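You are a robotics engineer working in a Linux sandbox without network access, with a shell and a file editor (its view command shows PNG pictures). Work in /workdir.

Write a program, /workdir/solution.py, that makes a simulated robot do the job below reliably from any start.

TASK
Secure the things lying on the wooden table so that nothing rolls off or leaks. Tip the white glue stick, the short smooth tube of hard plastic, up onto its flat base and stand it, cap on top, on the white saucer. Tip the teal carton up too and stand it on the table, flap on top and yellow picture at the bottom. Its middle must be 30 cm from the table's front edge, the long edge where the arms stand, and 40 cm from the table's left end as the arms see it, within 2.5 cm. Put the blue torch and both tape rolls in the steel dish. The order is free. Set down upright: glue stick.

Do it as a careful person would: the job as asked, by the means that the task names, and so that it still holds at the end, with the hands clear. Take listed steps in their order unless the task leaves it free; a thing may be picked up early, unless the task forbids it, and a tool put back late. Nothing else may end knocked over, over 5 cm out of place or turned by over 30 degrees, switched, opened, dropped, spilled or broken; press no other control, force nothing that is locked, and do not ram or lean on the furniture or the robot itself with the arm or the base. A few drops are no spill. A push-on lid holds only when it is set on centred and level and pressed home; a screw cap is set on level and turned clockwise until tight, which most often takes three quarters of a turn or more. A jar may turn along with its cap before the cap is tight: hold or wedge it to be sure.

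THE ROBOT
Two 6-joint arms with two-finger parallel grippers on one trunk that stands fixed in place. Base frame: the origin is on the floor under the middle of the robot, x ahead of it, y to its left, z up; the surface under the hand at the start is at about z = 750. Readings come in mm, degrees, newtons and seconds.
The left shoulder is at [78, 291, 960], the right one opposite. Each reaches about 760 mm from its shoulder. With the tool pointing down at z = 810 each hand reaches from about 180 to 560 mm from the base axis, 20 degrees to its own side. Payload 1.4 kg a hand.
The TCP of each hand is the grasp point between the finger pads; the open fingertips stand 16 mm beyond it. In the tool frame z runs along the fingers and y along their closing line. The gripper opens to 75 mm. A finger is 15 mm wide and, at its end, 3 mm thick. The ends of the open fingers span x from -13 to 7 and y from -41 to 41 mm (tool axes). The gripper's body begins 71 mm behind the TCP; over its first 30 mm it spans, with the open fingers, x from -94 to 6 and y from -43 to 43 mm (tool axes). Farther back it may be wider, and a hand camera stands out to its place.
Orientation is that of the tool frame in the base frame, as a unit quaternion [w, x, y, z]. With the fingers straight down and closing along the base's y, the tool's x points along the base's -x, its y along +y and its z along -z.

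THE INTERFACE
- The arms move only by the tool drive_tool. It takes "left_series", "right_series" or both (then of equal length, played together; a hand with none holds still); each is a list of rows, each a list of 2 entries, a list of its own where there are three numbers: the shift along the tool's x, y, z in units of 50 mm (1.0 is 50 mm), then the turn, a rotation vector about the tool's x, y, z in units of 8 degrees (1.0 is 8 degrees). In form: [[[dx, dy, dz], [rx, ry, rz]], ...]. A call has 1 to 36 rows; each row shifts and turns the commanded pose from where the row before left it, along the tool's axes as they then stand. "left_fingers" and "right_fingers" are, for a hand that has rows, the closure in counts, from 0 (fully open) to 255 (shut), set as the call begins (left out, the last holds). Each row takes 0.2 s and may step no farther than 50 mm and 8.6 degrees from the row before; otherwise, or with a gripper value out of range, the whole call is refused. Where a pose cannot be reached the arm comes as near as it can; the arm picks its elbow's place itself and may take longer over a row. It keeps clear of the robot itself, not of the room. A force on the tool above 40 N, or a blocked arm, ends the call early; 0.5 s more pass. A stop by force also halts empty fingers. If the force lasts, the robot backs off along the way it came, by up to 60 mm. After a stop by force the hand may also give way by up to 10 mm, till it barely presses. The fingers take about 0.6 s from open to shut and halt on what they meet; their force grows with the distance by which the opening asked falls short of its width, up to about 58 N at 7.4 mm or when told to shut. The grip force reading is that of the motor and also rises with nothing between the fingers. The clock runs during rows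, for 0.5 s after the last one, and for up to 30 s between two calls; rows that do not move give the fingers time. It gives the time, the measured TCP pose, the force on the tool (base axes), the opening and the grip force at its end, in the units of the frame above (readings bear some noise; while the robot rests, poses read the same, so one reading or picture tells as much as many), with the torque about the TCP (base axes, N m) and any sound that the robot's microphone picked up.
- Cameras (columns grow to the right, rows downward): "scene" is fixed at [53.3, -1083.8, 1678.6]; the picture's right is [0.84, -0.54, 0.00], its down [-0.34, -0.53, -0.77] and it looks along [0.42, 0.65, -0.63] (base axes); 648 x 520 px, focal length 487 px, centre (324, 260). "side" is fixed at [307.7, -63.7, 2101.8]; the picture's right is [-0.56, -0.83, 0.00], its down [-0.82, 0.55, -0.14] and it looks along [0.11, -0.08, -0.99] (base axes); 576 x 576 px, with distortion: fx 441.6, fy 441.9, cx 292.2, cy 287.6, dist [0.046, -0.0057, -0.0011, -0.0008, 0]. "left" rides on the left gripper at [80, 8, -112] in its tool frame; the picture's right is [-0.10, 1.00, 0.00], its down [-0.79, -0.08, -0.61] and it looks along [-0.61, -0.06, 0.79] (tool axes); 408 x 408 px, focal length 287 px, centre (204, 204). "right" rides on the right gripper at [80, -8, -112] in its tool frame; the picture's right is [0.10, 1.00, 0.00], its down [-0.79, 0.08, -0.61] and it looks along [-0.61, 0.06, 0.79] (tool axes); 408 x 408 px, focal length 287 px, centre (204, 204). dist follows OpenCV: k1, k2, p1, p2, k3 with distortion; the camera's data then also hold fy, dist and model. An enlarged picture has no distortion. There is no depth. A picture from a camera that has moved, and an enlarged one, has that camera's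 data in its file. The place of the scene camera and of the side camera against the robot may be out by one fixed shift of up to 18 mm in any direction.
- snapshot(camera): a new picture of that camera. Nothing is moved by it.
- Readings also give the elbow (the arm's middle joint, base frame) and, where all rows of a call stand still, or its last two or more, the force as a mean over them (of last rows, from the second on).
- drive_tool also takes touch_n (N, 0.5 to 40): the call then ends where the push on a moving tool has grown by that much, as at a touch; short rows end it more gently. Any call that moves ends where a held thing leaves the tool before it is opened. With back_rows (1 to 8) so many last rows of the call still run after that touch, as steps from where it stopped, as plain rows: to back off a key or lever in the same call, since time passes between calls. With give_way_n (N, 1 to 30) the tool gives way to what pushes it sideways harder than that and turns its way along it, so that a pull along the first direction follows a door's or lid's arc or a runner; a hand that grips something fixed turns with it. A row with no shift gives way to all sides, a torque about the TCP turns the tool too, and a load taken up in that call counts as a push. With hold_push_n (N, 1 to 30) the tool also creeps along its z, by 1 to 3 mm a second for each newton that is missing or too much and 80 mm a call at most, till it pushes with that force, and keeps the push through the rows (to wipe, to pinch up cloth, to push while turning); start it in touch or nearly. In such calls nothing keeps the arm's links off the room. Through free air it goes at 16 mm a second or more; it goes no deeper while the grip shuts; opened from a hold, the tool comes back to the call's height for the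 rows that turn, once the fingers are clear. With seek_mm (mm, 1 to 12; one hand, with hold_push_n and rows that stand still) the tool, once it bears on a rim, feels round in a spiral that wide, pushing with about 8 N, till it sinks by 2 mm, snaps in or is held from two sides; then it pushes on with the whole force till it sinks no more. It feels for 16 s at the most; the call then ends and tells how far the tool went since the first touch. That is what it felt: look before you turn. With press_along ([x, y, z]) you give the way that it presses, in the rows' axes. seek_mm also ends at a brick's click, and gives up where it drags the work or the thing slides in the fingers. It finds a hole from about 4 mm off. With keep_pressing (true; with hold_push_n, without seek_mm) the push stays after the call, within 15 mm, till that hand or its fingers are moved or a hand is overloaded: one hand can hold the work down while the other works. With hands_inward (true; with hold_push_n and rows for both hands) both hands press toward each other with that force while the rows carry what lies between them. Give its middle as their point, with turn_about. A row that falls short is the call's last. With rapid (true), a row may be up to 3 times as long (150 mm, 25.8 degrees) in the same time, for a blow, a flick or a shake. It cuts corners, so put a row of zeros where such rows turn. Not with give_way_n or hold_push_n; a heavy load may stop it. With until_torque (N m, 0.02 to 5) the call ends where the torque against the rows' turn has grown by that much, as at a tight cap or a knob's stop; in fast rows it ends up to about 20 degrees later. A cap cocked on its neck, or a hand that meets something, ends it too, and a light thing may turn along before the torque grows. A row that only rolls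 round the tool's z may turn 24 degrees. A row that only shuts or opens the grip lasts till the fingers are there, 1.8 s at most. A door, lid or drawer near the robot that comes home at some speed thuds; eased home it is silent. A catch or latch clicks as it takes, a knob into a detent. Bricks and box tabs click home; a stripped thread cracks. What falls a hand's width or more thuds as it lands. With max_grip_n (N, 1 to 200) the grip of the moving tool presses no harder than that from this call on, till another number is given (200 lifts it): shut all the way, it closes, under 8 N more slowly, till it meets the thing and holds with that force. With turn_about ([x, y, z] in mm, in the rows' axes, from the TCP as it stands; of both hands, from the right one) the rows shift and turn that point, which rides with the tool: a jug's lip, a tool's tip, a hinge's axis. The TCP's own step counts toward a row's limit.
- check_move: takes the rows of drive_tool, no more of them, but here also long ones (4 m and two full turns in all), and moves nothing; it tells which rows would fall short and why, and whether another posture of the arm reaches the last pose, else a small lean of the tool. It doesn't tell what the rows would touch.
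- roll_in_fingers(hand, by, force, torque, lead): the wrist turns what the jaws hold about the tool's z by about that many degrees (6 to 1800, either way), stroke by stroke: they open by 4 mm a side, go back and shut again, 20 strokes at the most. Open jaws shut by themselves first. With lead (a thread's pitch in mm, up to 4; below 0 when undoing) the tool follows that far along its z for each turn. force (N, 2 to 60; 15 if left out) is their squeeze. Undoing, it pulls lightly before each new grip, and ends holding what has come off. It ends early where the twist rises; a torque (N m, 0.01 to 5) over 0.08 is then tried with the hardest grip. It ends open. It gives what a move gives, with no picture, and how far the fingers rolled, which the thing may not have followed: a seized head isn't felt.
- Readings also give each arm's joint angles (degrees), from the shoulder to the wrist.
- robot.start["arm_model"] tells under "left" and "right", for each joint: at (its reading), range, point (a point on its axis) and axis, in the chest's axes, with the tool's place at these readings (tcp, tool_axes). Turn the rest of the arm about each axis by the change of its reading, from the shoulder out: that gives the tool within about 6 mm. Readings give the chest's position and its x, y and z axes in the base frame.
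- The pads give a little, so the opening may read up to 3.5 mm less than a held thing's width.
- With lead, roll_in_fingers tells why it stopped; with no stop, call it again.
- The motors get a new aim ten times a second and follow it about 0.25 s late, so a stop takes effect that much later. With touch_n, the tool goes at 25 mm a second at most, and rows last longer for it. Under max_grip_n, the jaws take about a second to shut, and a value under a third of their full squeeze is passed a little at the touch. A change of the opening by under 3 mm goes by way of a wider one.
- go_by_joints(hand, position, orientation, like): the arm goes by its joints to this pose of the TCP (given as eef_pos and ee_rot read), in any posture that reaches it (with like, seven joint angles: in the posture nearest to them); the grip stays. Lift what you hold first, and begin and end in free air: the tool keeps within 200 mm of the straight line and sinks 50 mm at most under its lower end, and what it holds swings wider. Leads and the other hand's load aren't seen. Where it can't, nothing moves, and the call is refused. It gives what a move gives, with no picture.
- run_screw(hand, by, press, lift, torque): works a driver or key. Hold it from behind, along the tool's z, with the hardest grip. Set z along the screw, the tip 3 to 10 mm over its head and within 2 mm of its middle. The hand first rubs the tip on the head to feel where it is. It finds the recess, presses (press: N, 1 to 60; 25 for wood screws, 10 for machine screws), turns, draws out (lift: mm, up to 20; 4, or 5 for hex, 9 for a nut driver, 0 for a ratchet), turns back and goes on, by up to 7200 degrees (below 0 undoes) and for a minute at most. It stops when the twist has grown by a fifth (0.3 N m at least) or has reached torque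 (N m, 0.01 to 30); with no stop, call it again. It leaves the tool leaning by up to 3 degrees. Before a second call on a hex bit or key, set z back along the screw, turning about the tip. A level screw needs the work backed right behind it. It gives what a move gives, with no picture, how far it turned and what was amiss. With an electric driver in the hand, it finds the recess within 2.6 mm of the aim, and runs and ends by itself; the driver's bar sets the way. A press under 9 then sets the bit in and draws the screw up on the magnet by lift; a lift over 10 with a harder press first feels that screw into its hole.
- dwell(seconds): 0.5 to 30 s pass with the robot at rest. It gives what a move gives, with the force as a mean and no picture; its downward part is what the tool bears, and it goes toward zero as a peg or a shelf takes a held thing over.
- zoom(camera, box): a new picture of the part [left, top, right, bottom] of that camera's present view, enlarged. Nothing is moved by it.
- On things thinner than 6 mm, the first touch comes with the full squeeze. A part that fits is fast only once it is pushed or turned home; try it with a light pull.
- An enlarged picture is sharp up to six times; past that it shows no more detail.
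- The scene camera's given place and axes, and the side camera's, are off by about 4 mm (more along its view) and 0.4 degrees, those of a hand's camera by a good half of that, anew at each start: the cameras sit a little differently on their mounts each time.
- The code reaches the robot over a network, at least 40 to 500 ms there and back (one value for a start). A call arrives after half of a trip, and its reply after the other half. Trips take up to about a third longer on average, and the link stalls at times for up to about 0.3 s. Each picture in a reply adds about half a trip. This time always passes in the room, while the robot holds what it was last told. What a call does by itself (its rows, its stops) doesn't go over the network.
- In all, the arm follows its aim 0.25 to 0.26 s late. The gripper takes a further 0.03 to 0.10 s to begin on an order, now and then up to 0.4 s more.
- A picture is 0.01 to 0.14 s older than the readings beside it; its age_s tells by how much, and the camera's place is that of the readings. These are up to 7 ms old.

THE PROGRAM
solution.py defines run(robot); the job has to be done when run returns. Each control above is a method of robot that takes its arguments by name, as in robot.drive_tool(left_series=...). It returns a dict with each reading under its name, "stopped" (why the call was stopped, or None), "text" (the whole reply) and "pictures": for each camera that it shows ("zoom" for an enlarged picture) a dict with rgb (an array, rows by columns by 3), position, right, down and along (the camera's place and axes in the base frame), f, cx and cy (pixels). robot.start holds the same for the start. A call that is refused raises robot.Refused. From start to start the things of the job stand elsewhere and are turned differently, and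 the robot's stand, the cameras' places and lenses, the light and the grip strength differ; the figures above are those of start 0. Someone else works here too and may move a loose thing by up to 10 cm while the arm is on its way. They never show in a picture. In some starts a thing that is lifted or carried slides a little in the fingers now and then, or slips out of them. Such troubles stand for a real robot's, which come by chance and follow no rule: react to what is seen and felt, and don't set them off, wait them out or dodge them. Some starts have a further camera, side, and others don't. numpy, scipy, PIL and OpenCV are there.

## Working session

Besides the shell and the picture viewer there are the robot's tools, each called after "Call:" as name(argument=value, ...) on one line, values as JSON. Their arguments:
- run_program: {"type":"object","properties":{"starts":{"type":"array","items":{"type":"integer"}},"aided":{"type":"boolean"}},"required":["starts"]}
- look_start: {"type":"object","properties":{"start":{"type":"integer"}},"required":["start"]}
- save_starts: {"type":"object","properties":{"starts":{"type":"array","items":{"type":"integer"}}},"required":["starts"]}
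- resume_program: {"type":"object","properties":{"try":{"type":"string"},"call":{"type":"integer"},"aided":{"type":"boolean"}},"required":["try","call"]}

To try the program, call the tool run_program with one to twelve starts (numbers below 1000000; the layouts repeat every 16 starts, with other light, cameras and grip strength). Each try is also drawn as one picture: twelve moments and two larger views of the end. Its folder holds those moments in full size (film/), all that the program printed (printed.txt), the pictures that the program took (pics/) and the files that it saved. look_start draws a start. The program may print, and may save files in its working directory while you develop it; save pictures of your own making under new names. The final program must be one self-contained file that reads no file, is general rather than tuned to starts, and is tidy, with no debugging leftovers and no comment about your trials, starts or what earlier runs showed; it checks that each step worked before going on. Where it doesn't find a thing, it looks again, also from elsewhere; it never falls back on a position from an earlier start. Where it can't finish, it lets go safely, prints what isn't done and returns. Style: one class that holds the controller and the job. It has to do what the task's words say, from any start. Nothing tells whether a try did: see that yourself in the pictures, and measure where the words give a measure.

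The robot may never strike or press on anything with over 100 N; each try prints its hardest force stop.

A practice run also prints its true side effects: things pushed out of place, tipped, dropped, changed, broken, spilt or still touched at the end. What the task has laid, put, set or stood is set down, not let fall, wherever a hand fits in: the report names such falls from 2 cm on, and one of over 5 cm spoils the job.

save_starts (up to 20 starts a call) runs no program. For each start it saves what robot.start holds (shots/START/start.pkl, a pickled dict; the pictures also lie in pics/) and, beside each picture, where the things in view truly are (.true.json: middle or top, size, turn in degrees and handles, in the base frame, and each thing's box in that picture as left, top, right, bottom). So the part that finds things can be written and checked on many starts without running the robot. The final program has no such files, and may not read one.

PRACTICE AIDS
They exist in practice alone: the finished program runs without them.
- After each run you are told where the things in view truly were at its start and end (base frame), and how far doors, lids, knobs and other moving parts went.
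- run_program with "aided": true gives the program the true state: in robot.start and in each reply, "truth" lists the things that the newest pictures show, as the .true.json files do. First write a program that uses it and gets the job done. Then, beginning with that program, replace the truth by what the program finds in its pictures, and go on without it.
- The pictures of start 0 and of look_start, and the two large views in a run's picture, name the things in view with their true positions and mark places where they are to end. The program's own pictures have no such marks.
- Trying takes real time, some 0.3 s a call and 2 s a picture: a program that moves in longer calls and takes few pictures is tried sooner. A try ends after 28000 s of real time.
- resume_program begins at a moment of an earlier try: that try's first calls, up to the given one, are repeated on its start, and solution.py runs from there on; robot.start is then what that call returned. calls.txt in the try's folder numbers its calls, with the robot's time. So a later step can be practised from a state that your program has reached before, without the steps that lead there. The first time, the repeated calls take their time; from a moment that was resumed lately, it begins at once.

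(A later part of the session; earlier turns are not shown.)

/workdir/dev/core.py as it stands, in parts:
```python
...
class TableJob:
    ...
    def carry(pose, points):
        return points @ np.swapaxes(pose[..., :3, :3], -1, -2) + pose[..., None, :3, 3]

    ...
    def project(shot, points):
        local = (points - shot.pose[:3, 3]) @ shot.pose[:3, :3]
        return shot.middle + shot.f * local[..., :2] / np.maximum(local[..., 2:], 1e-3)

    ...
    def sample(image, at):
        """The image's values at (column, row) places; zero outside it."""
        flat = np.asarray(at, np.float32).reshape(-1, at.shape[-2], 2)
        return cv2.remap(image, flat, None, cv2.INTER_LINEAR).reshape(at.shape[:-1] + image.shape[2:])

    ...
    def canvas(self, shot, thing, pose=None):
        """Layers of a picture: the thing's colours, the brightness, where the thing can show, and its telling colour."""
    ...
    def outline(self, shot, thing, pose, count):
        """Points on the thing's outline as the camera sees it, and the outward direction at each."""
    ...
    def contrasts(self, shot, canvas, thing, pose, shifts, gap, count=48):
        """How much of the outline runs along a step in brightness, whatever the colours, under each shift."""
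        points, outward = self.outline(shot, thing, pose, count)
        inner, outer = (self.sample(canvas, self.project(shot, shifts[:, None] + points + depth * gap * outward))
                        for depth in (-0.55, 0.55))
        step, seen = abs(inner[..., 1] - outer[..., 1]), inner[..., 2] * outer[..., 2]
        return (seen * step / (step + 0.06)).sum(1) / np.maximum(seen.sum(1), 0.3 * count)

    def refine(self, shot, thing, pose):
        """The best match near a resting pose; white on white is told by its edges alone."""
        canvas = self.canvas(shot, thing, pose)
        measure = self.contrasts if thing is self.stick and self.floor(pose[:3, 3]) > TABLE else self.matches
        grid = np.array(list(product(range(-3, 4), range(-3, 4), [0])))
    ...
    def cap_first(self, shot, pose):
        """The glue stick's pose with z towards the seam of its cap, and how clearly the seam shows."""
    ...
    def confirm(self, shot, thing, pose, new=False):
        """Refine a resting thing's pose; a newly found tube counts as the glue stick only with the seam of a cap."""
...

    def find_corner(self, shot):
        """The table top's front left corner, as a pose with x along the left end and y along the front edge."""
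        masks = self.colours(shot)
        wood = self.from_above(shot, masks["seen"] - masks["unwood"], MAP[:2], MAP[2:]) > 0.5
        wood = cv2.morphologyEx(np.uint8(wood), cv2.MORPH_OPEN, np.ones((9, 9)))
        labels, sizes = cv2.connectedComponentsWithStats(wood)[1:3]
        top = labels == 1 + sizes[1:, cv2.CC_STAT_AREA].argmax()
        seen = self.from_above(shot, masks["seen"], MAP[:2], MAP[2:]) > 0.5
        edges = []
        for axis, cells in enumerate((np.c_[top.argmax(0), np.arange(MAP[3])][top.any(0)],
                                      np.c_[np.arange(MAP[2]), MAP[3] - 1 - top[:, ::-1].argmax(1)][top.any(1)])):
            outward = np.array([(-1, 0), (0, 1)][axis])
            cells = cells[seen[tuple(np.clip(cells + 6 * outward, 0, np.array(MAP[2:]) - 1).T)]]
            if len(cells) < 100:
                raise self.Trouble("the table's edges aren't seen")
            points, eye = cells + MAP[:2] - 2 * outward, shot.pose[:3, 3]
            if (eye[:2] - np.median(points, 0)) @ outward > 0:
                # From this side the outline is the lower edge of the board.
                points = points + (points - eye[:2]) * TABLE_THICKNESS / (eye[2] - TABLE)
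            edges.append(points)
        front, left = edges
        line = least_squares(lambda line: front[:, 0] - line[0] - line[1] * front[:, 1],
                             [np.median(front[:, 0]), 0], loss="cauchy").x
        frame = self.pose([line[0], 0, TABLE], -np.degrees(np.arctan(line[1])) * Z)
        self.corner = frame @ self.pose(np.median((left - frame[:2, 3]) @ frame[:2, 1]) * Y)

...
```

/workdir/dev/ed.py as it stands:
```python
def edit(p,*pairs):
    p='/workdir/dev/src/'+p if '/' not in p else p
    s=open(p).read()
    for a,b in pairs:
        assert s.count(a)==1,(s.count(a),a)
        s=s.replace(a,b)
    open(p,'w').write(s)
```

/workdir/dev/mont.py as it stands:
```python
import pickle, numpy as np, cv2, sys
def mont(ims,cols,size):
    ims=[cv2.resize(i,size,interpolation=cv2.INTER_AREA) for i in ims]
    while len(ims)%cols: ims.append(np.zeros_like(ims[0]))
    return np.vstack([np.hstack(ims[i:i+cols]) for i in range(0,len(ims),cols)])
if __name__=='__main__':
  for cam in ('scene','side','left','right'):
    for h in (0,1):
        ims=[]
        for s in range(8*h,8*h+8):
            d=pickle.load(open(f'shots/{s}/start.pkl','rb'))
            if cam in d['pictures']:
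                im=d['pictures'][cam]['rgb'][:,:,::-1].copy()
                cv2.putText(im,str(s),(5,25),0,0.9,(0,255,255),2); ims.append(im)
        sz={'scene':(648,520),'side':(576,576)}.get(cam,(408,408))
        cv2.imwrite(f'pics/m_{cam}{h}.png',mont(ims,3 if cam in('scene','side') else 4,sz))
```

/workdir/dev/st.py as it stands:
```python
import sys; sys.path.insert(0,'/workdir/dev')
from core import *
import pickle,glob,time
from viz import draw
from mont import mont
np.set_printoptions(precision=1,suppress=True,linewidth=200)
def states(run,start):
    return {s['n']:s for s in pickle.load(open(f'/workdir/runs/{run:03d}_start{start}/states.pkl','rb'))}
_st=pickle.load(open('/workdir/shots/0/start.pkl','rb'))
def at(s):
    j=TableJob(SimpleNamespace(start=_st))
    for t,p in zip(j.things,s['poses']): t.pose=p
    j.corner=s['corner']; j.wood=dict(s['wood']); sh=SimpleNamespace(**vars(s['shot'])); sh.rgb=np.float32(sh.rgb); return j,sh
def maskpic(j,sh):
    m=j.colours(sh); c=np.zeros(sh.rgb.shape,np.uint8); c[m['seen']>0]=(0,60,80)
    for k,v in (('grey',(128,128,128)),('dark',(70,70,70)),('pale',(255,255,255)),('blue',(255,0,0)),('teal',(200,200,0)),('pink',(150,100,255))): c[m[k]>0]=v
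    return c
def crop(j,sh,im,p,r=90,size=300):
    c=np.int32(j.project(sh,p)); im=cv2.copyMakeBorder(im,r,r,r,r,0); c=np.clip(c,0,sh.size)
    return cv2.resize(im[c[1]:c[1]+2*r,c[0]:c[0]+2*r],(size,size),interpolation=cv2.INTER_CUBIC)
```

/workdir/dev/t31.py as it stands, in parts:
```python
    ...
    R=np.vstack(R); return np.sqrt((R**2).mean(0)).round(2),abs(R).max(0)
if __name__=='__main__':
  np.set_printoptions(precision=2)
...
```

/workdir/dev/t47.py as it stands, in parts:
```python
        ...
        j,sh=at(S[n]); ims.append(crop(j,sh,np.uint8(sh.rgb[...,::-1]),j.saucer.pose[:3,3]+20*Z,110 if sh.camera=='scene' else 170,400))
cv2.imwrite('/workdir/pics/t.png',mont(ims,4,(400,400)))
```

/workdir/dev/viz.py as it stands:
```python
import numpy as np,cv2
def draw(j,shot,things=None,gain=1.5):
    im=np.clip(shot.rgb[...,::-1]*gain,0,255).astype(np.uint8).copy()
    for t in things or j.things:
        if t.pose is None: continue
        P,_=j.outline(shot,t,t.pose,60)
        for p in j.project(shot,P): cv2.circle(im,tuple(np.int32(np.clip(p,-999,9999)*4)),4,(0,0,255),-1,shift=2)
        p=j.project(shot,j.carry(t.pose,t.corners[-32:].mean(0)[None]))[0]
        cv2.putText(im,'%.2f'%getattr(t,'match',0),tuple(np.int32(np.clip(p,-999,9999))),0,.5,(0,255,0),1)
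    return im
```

```bash
cd /workdir/runs/015_start4; grep -n "" dbg.txt | sed -n 14,150p | grep -v "fingers 75\|learn\|confirm scene" | cut -c1-175 | sed 's/ cpu=[0-9]*//'
```

```text
14:[50 t=162]   travel left [ 27.6  30.3  94.4  36.3 124.3  57. ] miss [-0.1 -0.   0.1 -0.4 -0.1 -0.2]
16:[53 t=168]   travel left [-10.  -5. 100.  80.  90.   0.] miss [-0.1 -0.3  0.3 -0.3 -0.1  0.1]
17:[56 t=174] glue  r goal v0.99 lean 25>65 [528. 203. 796.]
19:[59 t=190]   travel right [  72.7   56.    65.7   52.4  111.4 -110.1] miss [-0.1 -0.4  0.8 -0.7 -0.  -0.2]
21:[60 t=190]   confirm right glue stick [304.3 167.4 760. ] d [1.6 0.6] 0.5 0.94
22:[61 t=193]   fingers 40.0 -> 40.0 0.0
23:[62 t=195]   straight [298.4 167.4 812.2] miss [1.9 1.9 4. ] F [-2.  -6.5  1.8] w 40.0
24:[63 t=196]   settle [1.9 1.9 4. ] -> [-0.1  0.4  1.7] [ 0.3 -0.2  0.2] calls 1 bias [ 0.1  0.3 -0.2  0.4 -0.1  0.2]
25:[64 t=198]   straight [298.4 167.4 797.2] miss [ 0.1 -2.4 -0.4] F [-0.5 -2.   2.3] w 40.0
26:[65 t=200]   straight [298.4 167.4 782.2] miss [-1.3 -3.9 -3. ] F [-1.7 -3.9  2. ] w 40.0
27:[66 t=201]   straight [298.4 167.4 772.3] miss [-0.5 -0.9  0.3] F [-0.2 -3.4  1.4] w 40.0
28:[67 t=203]   straight [298.4 167.4 767.9] miss [ 0.3 -2.6  1.1] F [-1.5 -4.9  1.6] w 39.7
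29:[67 t=203]   close_in left None
30:[68 t=204]   settle [ 0.3 -2.6  0.8] -> [-0.6 -0.1  1. ] [-0.1 -0.2 -0.1] calls 1 bias [ 0.1  0.4 -0.2 -0.  -0.1  0.2]
31:[69 t=207]   fingers 0.0 -> 19.9 16.6
32:[70 t=210]   straight [298.4 167.4 820.2] miss [-0.3 -2.5 -7.5] F [ 0.  -2.7 -2.4] w 19.9
33:[71 t=212]   settle [-0.3 -2.5 -7.5] -> [-1.3 -0.1 -1.9] [-0.1  0.1 -0. ] calls 1 bias [ 0.2  0.  -0.4  0.2 -0.1  0.3]
34:[72 t=218]   travel right [ 40.2  67.1  51.9   0.3  61.8 -14.4] miss [ 0.1 -0.2 -0.5  0.7 -0.1  0.4]
37:[75 t=223]   straight [526.  195.4 827. ] miss [ 5.6  3.  28. ] F [-3.2 -1.8  4.8] w 19.9
38:[79 t=229]   settle [ 5.6  3.  28. ] -> [ 4.3  3.8 27.8] [ 2.3 -2.2  0.2] calls 4 bias [ 0.4  2.   1.1  2.   0.6 -0.6]
39:[80 t=232]   straight [526.  195.4 812. ] miss [ 7.2  5.5 44.3] F [-12.1 -12.5  19.4] w 19.9
40:[80 t=232]   close_in left 57.288734311190524
41:[80 t=232] RECOVER
42:[81 t=234]   straight [533.2 200.9 866.3] miss [-2.2 -1.3 -7.3] F [ 5.6  4.2 -1.4] w 19.9
43:[82 t=241]   travel right [  72.6   55.9   66.1   51.9  111.5 -110.9] miss [ 0.4  1.7  1.4  1.8  0.6 -0.9]
44:[83 t=243]   straight [298.4 167.4 796.2] miss [ -6.7 -17.  -21.3] F [ 0.2 -1.8  1.7] w 19.9
45:[87 t=249]   settle [ -6.7 -17.  -21.3] -> [0.8 3.2 3.3] [ 0.6 -0.2  0. ] calls 4 bias [ 0.   0.2 -0.8  0.6  0.2 -0.2]
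46:[88 t=251]   straight [298.4 167.4 781.2] miss [-0.1  0.2  1. ] F [ 1.2  4.7 -0.8] w 19.9
47:[89 t=252]   straight [298.4 167.4 774.2] miss [-0.2  1.1  3.3] F [0.  0.6 2.1] w 19.9
48:[90 t=254]   straight [298.4 167.4 769.6] miss [0.2 0.1 1.7] F [-1.6 -3.5  0.9] w 19.9
49:[91 t=255]   straight [298.4 167.4 765.6] miss [0.  1.4 5.3] F [-0.4 -3.2  3.2] w 19.9
50:[92 t=257]   straight [298.4 167.4 761.6] miss [1.2 1.8 8.8] F [-1.5 -5.1  3.6] w 19.9
51:[92 t=257]   close_in left 2.204308622889812
52:[93 t=258]   straight [299.5 169.2 770.4] miss [0.4 0.1 0.4] F [ 1.3  2.8 -1.1] w 19.9
53:[94 t=260]   fingers 40.0 -> 39.6 0.1
54:[95 t=262]   straight [299.5 168.8 822.3] miss [-0.4 -2.7 -4.3] F [-0.6 -4.7 -2.6] w 39.6
56:[98 t=274]   travel right [-10.  -5. 100.  80.  90.   0.] miss [-0.2  0.2 -0.  -0.4 -0.1 -0.2]
57:[100 t=280] glue  r goal v0.23 lean 25>65 [528. 203. 796.]
59:[103 t=297]   travel right [  72.6   55.9   66.1   51.9  111.5 -110.9] miss [ 0.1 -0.1  0.5 -0.2 -0.1  0.4]
61:[104 t=297]   confirm right glue stick [305.5 169.7 760. ] d [1.2 2.3] 0.1 0.94
62:[105 t=300]   fingers 40.0 -> 39.7 0.0
63:[106 t=302]   straight [299.5 169.7 812.2] miss [ 0.  -1.5  0.4] F [-1.8 -7.5  0.4] w 39.7
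64:[106 t=302]   settle [ 0.  -1.5  0.4] -> [ 0.  -1.5  0.4] [ 0.   0.1 -0.1] calls 0 bias [0. 0. 0. 0. 0. 0.]
65:[107 t=303]   straight [299.5 169.7 797.2] miss [-1.2 -0.9  0.4] F [-0.1 -3.5  1.7] w 39.7
66:[108 t=305]   straight [299.5 169.7 782.2] miss [ 0.3 -1.6 -0. ] F [-3.1 -6.   2.2] w 39.7
67:[109 t=306]   straight [299.5 169.7 770.9] miss [-0.5 -0.7 -0.4] F [-0.5 -2.8  2.2] w 39.7
68:[110 t=308]   straight [299.5 169.7 766.9] miss [1.1 1.7 3. ] F [-1.6 -2.2  1.3] w 39.7
69:[110 t=308]   close_in left None
70:[111 t=310]   settle [1.1 1.7 1.7] -> [-0.4  1.5  1.3] [ 0.6 -0.6  0.2] calls 1 bias [0.  0.  0.2 0.  0.  0. ]
71:[112 t=313]   fingers 0.0 -> 19.8 16.2
72:[113 t=315]   straight [299.5 169.7 820.2] miss [-0.2 -1.8 -3.8] F [ 1.5  8.5 -3.4] w 19.8
73:[114 t=317]   settle [-0.2 -1.8 -3.8] -> [-0.2  0.5  2.8] [-0.  -0.1 -0.3] calls 1 bias [ 0.1 -0.1 -0.1  0.2  0.2  0.2]
74:[115 t=326]   travel right [ 53.9  76.9  30.   18.3 127.5  21.7] miss [ 0.1 -1.3  2.3 -1.1  0.2  0.4]
77:[118 t=331]   straight [515.1 206.6 827. ] miss [-1.8  8.5 25.6] F [-0.4 -1.7  4.6] w 19.8
78:[122 t=338]   settle [-1.8  8.5 25.6] -> [-0.7  7.3 25.6] [ 2.8 -2.   0.2] calls 4 bias [-1.   2.   1.5  2.   0.   1. ]
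79:[123 t=340]   straight [515.1 206.6 812. ] miss [ 0.8  9.9 41.1] F [-10.1  -7.5  17. ] w 19.8
80:[123 t=340]   close_in left 54.05935457448504
81:[123 t=340] RECOVER
82:[124 t=342]   straight [515.9 216.5 863.1] miss [ 0.9 -2.1 -7.4] F [2.5 6.8 0. ] w 19.8
83:[126 t=351]   travel right [  72.5   56.6   64.5   52.7  111.4 -111. ] miss [-1.2  1.7  2.6  1.8 -0.1  0.6]
84:[127 t=353]   straight [299.5 169.7 796.2] miss [  4.2 -25.5 -24.2] F [-0.3  1.4 -0.2] w 19.8
85:[130 t=358]   settle [  4.2 -25.5 -24.2] -> [ 0.8 -0.3 -1.6] [ 0.3 -0.1 -0.2] calls 3 bias [-0.  -0.2  0.   0.2  0.2  0.2]
86:[131 t=360]   straight [299.5 169.7 783. ] miss [-0.7 -2.3 -2.4] F [-0.4 -2.4  0.8] w 19.8
87:[132 t=361]   straight [299.5 169.7 776.8] miss [ 0.2 -1.7 -0.3] F [-1.5 -3.4  1. ] w 19.8
88:[133 t=363]   straight [299.5 169.7 772.6] miss [1.2 1.7 2.2] F [1.8 3.  0.6] w 19.8
89:[134 t=364]   straight [299.5 169.7 768.6] miss [ 0.5 -0.7  0.8] F [ 0.5 -2.6  0.8] w 19.8
90:[135 t=366]   straight [299.5 169.7 764.6] miss [0.8 0.1 3.6] F [ 0.3 -2.8  1.5] w 19.8
91:[136 t=367]   straight [299.5 169.7 760.6] miss [0.9 0.5 7.3] F [-0.9 -6.3  2.9] w 19.8
92:[136 t=367]   close_in left -0.22881508625323477
93:[137 t=369]   straight [300.5 170.2 768. ] miss [ 0.4 -0.2  0.5] F [ 0.5 -0.4  0.7] w 19.8
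94:[138 t=370]   fingers 40.0 -> 39.7 0.1
95:[139 t=373]   straight [301.  170.1 820.6] miss [ 0.6 -2.  -5.7] F [-0.3 -0.5 -2.4] w 39.7
97:[142 t=384]   travel right [-10.  -5. 100.  80.  90.   0.] miss [-0.1  0.  -0.  -0.3 -0.2  0.2]
98:[144 t=390] glue  l stop v0.18 lean 0>0 [312. 217. 760.]
100:[146 t=401]   travel left [ 27.1  18.4 121.3  36.4  92.1  21.2] miss [-0.1  0.4  0.  -0.2  0.1  0. ]
102:[147 t=401]   confirm left glue stick [307.7 169.2 760. ] d [ 2.2 -0.6] -0.2 1.0
103:[148 t=405]   fingers 40.0 -> 40.0 0.1
104:[149 t=406]   straight [301.7 169.1 812. ] miss [-2.3  1.5 -1.7] F [-2.4  1.6  1.1] w 40.0
105:[150 t=408]   settle [-2.3  1.5 -1.7] -> [ 1.2 -0.1 -0.4] [-0.  -0.1  0.2] calls 1 bias [ 0.  -0.3 -0.  -0.2 -0.  -0. ]
106:[151 t=409]   straight [301.7 169.1 797. ] miss [ 1.6 -1.4  0. ] F [-0.3 -0.1  1.2] w 40.0
107:[152 t=411]   straight [301.7 169.1 782. ] miss [ 1.1 -0.9  0.5] F [1.2 0.3 2.2] w 40.0
108:[153 t=413]   straight [301.7 169.1 770.5] miss [ 1.3 -0.9  1. ] F [0.5 0.3 2.3] w 40.0
109:[154 t=414]   straight [301.7 169.1 766.5] miss [ 3.2 -1.6  1.1] F [ 0.2 -0.5  2.3] w 40.0
110:[154 t=414]   close_in left None
111:[155 t=416]   settle [ 3.2 -1.6 -0.4] -> [-1.1 -0.2  0.5] [-0.2  0.5  0.2] calls 1 bias [-0.  -0.1 -0.2  0.5 -0.1  0.1]
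112:[156 t=419]   fingers 0.0 -> 19.7 15.9
113:[157 t=421]   straight [301.7 169.1 820. ] miss [-0.   1.1  1.4] F [-2.7  0.8 -1.8] w 19.7
114:[157 t=421]   settle [-0.   1.1  1.4] -> [-0.   1.1  1.4] [0.1 0.2 0.1] calls 0 bias [-0.  -0.1 -0.2  0.5 -0.1  0.1]
115:[158 t=426]   travel left [ 27.3  14.1 127.4  34.6  92.1 -53.9] miss [ 0.1 -0.3 -0.   0.3 -0.1  0.1]
117:[160 t=429]   straight [310.1 223.  796. ] miss [-1.  1.  0.] F [-1.7 -0.1  2.6] w 19.7
118:[160 t=429]   settle [-1.  1.  0.] -> [-1.  1.  0.] [0.3 0.4 0.1] calls 0 bias [-0.  -0.1 -0.2  0.5 -0.1  0.1]
119:[161 t=431]   straight [310.1 223.  782. ] miss [-1.8  0.2 -0.1] F [-2.3  1.3  3.1] w 19.7
120:[162 t=432]   straight [310.1 223.  775.1] miss [-0.8  0.1 -0.4] F [ 2.1 -1.3 -0.5] w 19.7
121:[163 t=434]   straight [310.1 223.  771.1] miss [-1.9  0.3 -1.1] F [-3.5  2.3  1.8] w 19.7
122:[164 t=435]   straight [310.1 223.  767.1] miss [-1.7  1.1  1.2] F [-1.5  0.4  3.2] w 19.7
123:[165 t=437]   straight [310.1 223.  763.1] miss [-2.   0.2  4.7] F [-1.2  0.2  6.2] w 19.7
124:[165 t=437]   close_in left -0.2567656176372566
125:[166 t=438]   straight [308.1 223.2 767.7] miss [-0.1 -0.2  0.5] F [0.1 0.6 0.4] w 19.7
126:[167 t=440]   fingers 40.0 -> 39.6 0.0
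127:[168 t=442]   straight [308.1 223.3 820.2] miss [-0.9  0.6 -0. ] F [ 0.9 -0.2 -2.7] w 39.6
129:[170 t=449]   travel left [-10.  -5. 100.  80.  90.   0.] miss [ 0.1 -0.1  0.3  0.  -0.2  0. ]
130:[172 t=456] glue  l goal v1.36 lean 30>60 [528. 203. 796.]
132:[174 t=466]   travel left [ -7.6   8.3 150.1  13.5  62.7  92.4] miss [ 0.1  0.3  0.1 -0.4  0.2  0.1]
134:[175 t=466]   confirm left glue stick [310.1 215.9 760. ] d [-1.5 -1.3] -0.3 0.97
135:[176 t=470]   fingers 40.0 -> 39.8 0.2
136:[177 t=471]   straight [308.5 221.7 811.9] miss [-0.5  1.  -1.5] F [0.5 0.8 1.9] w 39.8
137:[177 t=471]   settle [-0.5  1.  -1.5] -> [-0.5  1.  -1.5] [0.1 0.3 0.1] calls 0 bias [0. 0. 0. 0. 0. 0.]
138:[178 t=473]   straight [308.5 221.7 796.9] miss [-1.5  0.  -0.8] F [0.4 0.9 2.8] w 39.8
139:[179 t=474]   straight [308.5 221.7 781.9] miss [-1.3  0.5 -1. ] F [0.1 0.1 2.8] w 39.8
140:[180 t=476]   straight [308.5 221.7 771. ] miss [-2.2  0.4 -1.2] F [-0.5  0.7  3.3] w 39.8
141:[180 t=476]   close_in left None
142:[181 t=477]   settle [-2.2  0.4  1.9] -> [-1.8  0.1  0.5] [-0.5  0.6  0.3] calls 1 bias [ 0.   0.5  0.  -0.9 -0.1  0.1]
143:[182 t=481]   fingers 0.0 -> 19.8 16.7
144:[183 t=483]   straight [308.5 221.7 819.9] miss [ 1.6 -0.  -2.5] F [-1.8  0.6 -2.3] w 19.8
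145:[183 t=483]   settle [ 1.6 -0.  -2.5] -> [ 1.6 -0.  -2.5] [-0.  -0.5 -0.3] calls 0 bias [ 0.   0.5  0.  -0.9 -0.1  0.1]
146:[184 t=490]   travel left [ 18.2  21.6 131.2 -36.1 108.2   3.5] miss [-0.1  0.8  0.  -0.8 -0.2 -0.1]
148:[185 t=490]   confirm left saucer [518.2 204.8 750. ] d [-10.    1.9] 0.0 0.79
149:[186 t=494]   straight [509.5 204.4 827.1] miss [-3.9 -0.6  2.3] F [-10.   -1.1  29.8] w 19.8
150:[187 t=496]   STOP the left arm stopped: stopped in row 5 (left hand): the force on the tool passed its limit at 48 N (the readings are from after the stop); the co
```

View /workdir/runs/015_start4/film.png

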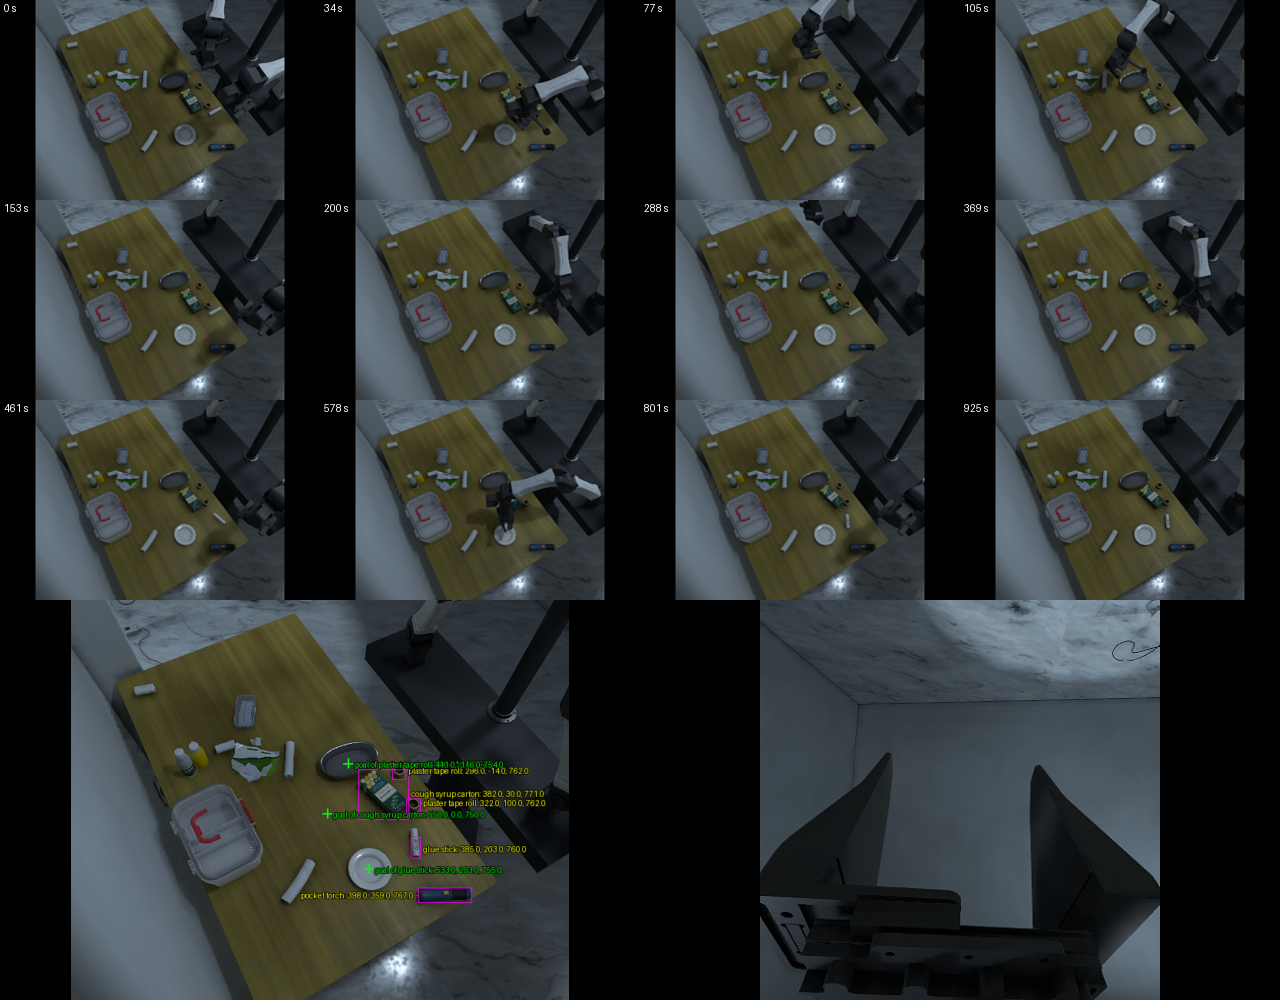

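```bash
cd /workdir/dev; cat > t48.py <<'E'
from st import *
def sets(run,starts):
    out=[]
    for s in starts:
        S=states(run,s); ns=[n for n,v in S.items() if v['tag'].endswith(' a')]
        for n in ns:
            if n+2 not in S: continue
            T={}
            for k in range(3):
                for t in S[n+k]['truth']:
                    if t['name']=='glue stick' or t['name']=='saucer' and 'top' in t: T[t['name']]=t
            out.append((s,n,[S[n+k] for k in range(3)],T))
    return out
if __name__=='__main__':
    ims=[]
    for s,n,V,T in sets(15,(3,4,6,7,8,9)):
        if V[0]['tag'].startswith('empty') and s not in (3,7): continue
        for v in V:
            im=cv2.resize(np.uint8(np.clip(v['shot'].rgb[...,::-1]*1.5,0,255)),(210,210),interpolation=cv2.INTER_AREA); cv2.putText(im,f'{s}:{n}',(2,14),0,.5,(0,255,255),1); ims.append(im)
    cv2.imwrite('/workdir/pics/t.png',mont(ims,9,(210,210)))
E
python3 t48.py
```

```text
(no output)
```

View /workdir/pics/t.png

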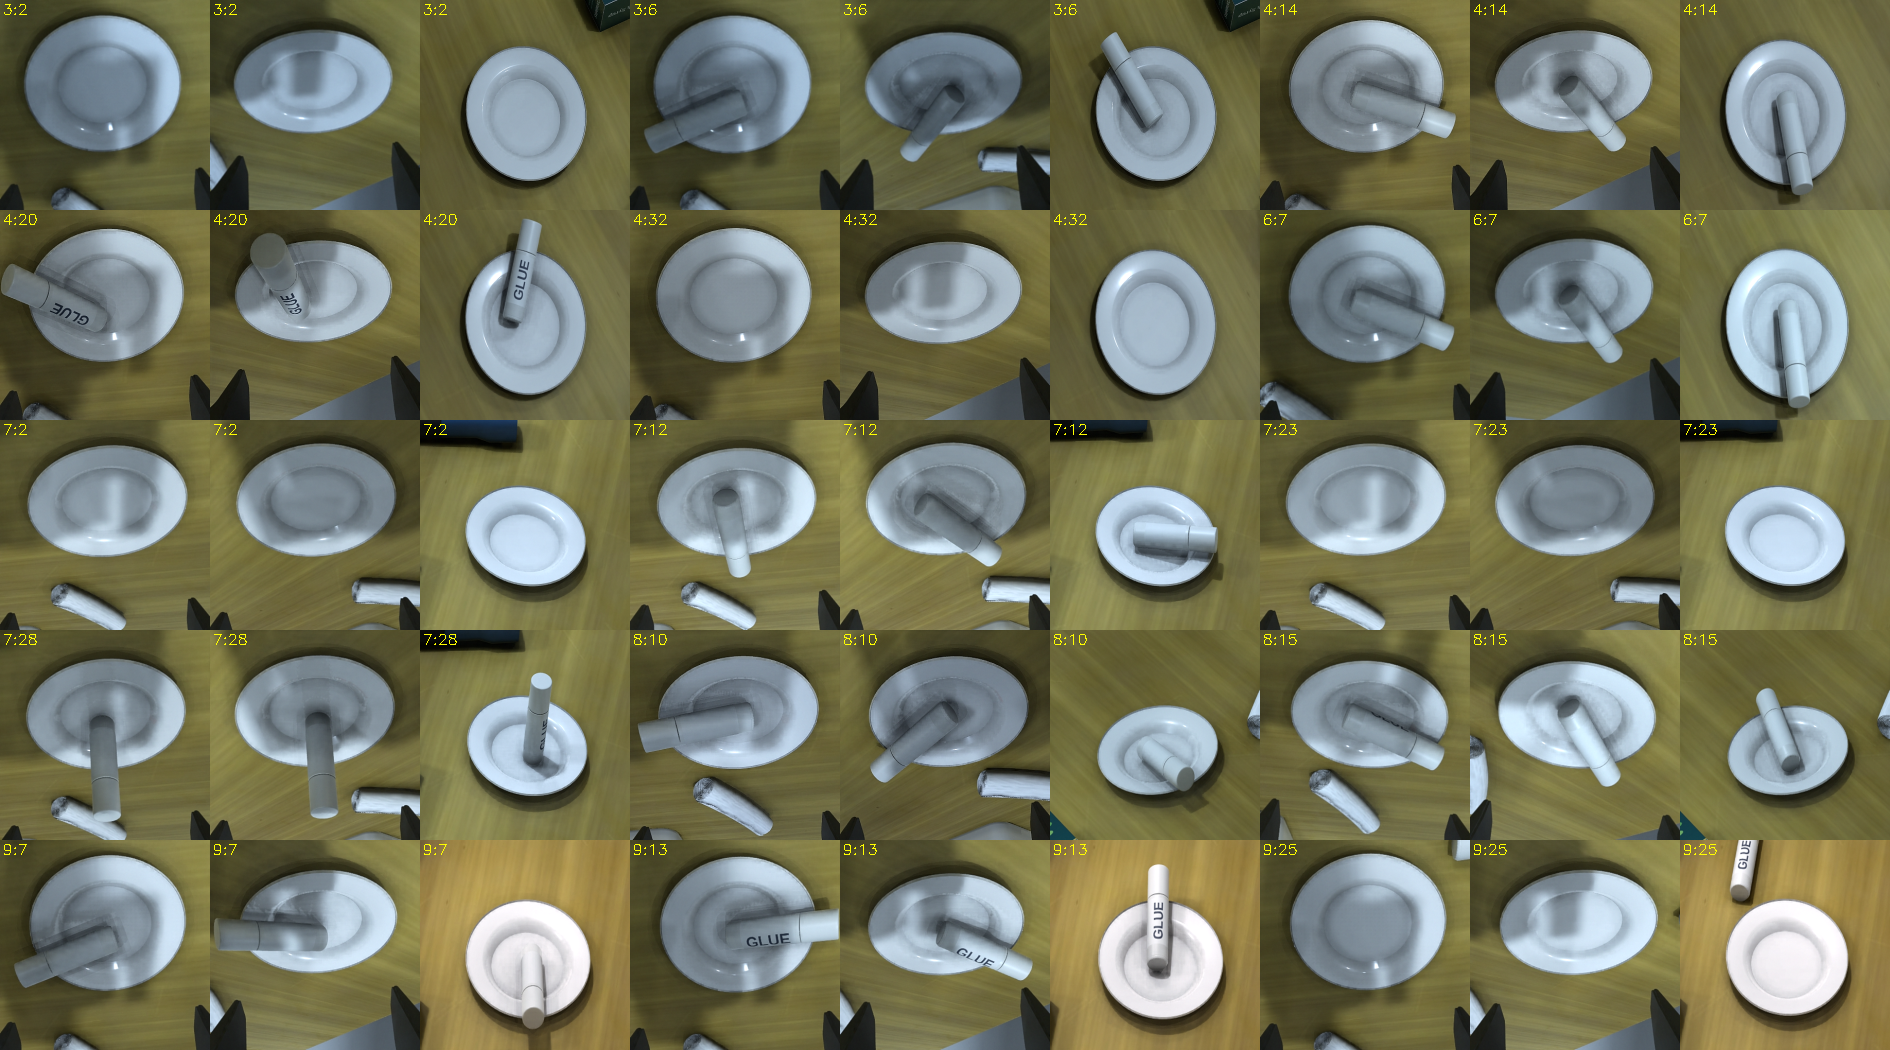

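```bash
cd /workdir/dev; cat > e.py <<'E'
from ed import edit
edit('50_things.py',('''        """How much of the outline runs along a step in brightness, whatever the colours, under each shift."""
        points, outward = self.outline(shot, thing, pose, count)
        inner, outer = (self.sample(canvas, self.project(shot, shifts[:, None] + points + depth * gap * outward))
                        for depth in (-0.55, 0.55))
        step, seen = abs(inner[..., 1] - outer[..., 1]), inner[..., 2] * outer[..., 2]
        return (seen * step / (step + 0.06)).sum(1) / np.maximum(seen.sum(1), 0.3 * count)
''','''        """How much of the outline runs along a step in brightness, whatever the colours, under each shift."""
        points, outward = self.outline(shot, thing, pose, count)
        onward = np.cross(outward, points - shot.pose[:3, 3])
        onward /= np.linalg.norm(onward, axis=1, keepdims=True)
        inner, outer, behind, ahead = (self.sample(canvas, self.project(shot, shifts[:, None] + points + 0.5 * gap * way))
                                       for way in (-outward, outward, -onward, onward))
        across, along = abs(inner - outer)[..., 1], abs(behind - ahead)[..., 1]
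        seen = inner[..., 2] * outer[..., 2]
        steps = inner[..., 0] * (across - along) / (across + along + 0.02)
        return (seen * steps).sum(1) / np.maximum(seen.sum(1), 0.6 * count)
'''),
('''    def find_corner(self, shot):''','''    def search_saucer(self, shots):
        """The glue stick's best match, standing or lying on the saucer, with pictures from several sides."""
        stick, middle = self.stick, self.saucer.pose[:3, 3]
        shifts = np.array([(x, y, 0) for x, y in product(range(-57, 58, 3), repeat=2) if np.hypot(x, y) < 58])
        radii, _, rises = np.array(self.saucer.hollow[::-1]).T
        trials = [(self.pose(middle + rises[0] * Z) @ stick.rests[1], shifts[np.linalg.norm(shifts, axis=1) < 26])]
        for heading in range(0, 180, 6):
            poses = self.pose(middle, heading * Z) @ self.pose(turn=np.arange(74, 107, 4)[:, None] * Y)
            axes = self.carry(poses, np.outer(np.linspace(-40, 40, 11), Z)) - middle
            under = np.interp(np.linalg.norm((shifts[:, None, None] + axes)[..., :2], axis=-1), radii, rises, right=0)
            rise = (under - axes[..., 2]).max(-1) + stick.half[0]
            # In each place it lies at the tilt that brings its middle lowest.
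            trials += [(pose, (shifts + rise[:, [k]] * Z)[rise.argmin(1) == k]) for k, pose in enumerate(poses)]
        canvases = [self.canvas(shot, stick, trials[0][0]) for shot in shots]
        best = (None, 0.0)
        for pose, shifts in (trial for trial in trials if len(trial[1])):
            fits = np.mean([self.contrasts(shot, canvas, stick, pose, shifts, 5) for shot, canvas in zip(shots, canvases)], 0)
            best = max(best, (self.pose(shifts[fits.argmax()]) @ pose, fits.max()), key=lambda item: item[1])
            if getattr(self,'tap',None) is not None: self.tap.append((self.pose(shifts[fits.argmax()]) @ pose, fits.max()))
        return best

    def find_corner(self, shot):'''))
E
python3 e.py; cat src/*.py > core.py; cat > t49.py <<'E'
from t48 import *
np.set_printoptions(precision=2)
ims=[]
for s,n,V,T in sets(15,(3,4,6,7,8,9)):
    j,_=at(V[0]); shots=[at(v)[1] for v in V]; j.tap=[]; t0=time.time(); j.stick.pose=None
    p,m=j.search_saucer(shots)
    g=T.get('glue stick'); on=g and np.linalg.norm(np.array(g['centre'][:2])-T['saucer']['top'][:2])<60
    up=j.tap[0][1]; ly=max(x[1] for x in j.tap[1:])
    out=f'{s}:{n} up {up:.2f} ly {ly:.2f} '
    if on:
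        a,b=np.radians([g.get('tilt',0),g['yaw']-90]); z=np.array([np.sin(a)*np.cos(b),np.sin(a)*np.sin(b),np.cos(a)])
        c=np.array(g['centre'])+4.3*z+(j.saucer.pose[:3,3]-T['saucer']['top'])*[1,1,0]
        R=[j.confirm(sh,j.stick,p) for sh in shots]
        out+=f"tilt {g.get('tilt')} err {(p[:3,3]-c).round()} ang {np.degrees(np.arccos(abs(p[:3,2]@z))):.0f} ref "+' '.join(f"{(q[:2,3]-c[:2]).round()} {m:.2f} s{np.sign(j.cap_first(sh,q)[0][:3,2]@z)*j.cap_first(sh,q)[1]:.2f}" for sh,(q,m) in zip(shots,R))
    else: out+='EMPTY '+str(np.array([j.confirm(sh,j.stick,p)[1] for sh in shots]))
    print(out,'%.1fs'%(time.time()-t0))
E
python3 t49.py
```

```text
3:2 up 0.07 ly 0.22 EMPTY [0.3  0.28 0.08] 4.3s
3:6 up 0.12 ly 0.52 tilt 78 err [-1. -2.  0.] ang 3 ref [-0. -3.] 0.67 s0.20 [ 0. -2.] 0.45 s0.07 [-0. -0.] 0.66 s1.01 4.1s
4:2 up 0.10 ly 0.20 EMPTY [0.16 0.26 0.25] 4.3s
4:14 up 0.07 ly 0.48 tilt 79 err [-3.  2.  1.] ang 4 ref [0. 2.] 0.62 s0.57 [0. 0.] 0.53 s0.34 [-1. -2.] 0.61 s0.63 4.8s
4:20 up 0.16 ly 0.43 tilt 77 err [-8. -7.  1.] ang 25 ref [-6. -5.] 0.52 s-0.90 [-6. -7.] 0.39 s-0.25 [-7. -6.] 0.75 s-0.62 4.2s
4:32 up 0.10 ly 0.21 EMPTY [0.33 0.26 0.08] 4.1s
6:2 up 0.07 ly 0.21 EMPTY [0.28 0.22 0.12] 4.4s
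6:7 up 0.15 ly 0.54 tilt 79 err [2. 1. 1.] ang 3 ref [-0.  2.] 0.64 s0.35 [-0. -1.] 0.59 s0.17 [-1. -1.] 0.62 s0.56 4.3s
7:2 up -0.03 ly 0.25 EMPTY [0.32 0.27 0.3 ] 3.6s
7:12 up 0.04 ly 0.44 tilt 80 err [-2.  2.  0.] ang 4 ref [0. 1.] 0.49 s0.14 [-1.  4.] 0.56 s0.20 [ 2. -7.] 0.61 s0.03 3.8s
7:23 up -0.03 ly 0.25 EMPTY [0.35 0.28 0.3 ] 3.7s
7:28 up 0.51 ly 0.19 tilt 0 err [1. 1. 0.] ang 0 ref [2. 1.] 0.55 s0.51 [-1.  1.] 0.60 s0.46 [-0.  3.] 0.54 s0.70 3.5s
8:2 up -0.01 ly 0.28 EMPTY [0.31 0.28 0.26] 3.7s
8:10 up -0.05 ly 0.51 tilt 79 err [5. 3. 0.] ang 7 ref [2. 3.] 0.59 s0.67 [1. 4.] 0.49 s0.64 [0. 3.] 0.49 s0.26 3.9s
8:15 up 0.13 ly 0.56 tilt 81 err [5. 4. 1.] ang 13 ref [3. 2.] 0.57 s0.23 [1. 1.] 0.64 s0.21 [2. 3.] 0.56 s0.25 3.5s
9:2 up 0.01 ly 0.25 EMPTY [0.27 0.29 0.27] 3.4s
9:7 up 0.04 ly 0.47 tilt 78 err [-1.  4.  0.] ang 4 ref [-4.  1.] 0.68 s0.25 [-3.  3.] 0.47 s0.42 [-3.  3.] 0.41 s0.35 3.6s
9:13 up 0.14 ly 0.55 tilt 78 err [-1. 12.  0.] ang 24 ref [-4. 22.] 0.53 s-0.00 [-1. 13.] 0.64 s-0.41 [-2. 11.] 0.63 s-0.47 3.6s
9:25 up 0.04 ly 0.27 EMPTY [0.26 0.28 0.31] 3.6s
```

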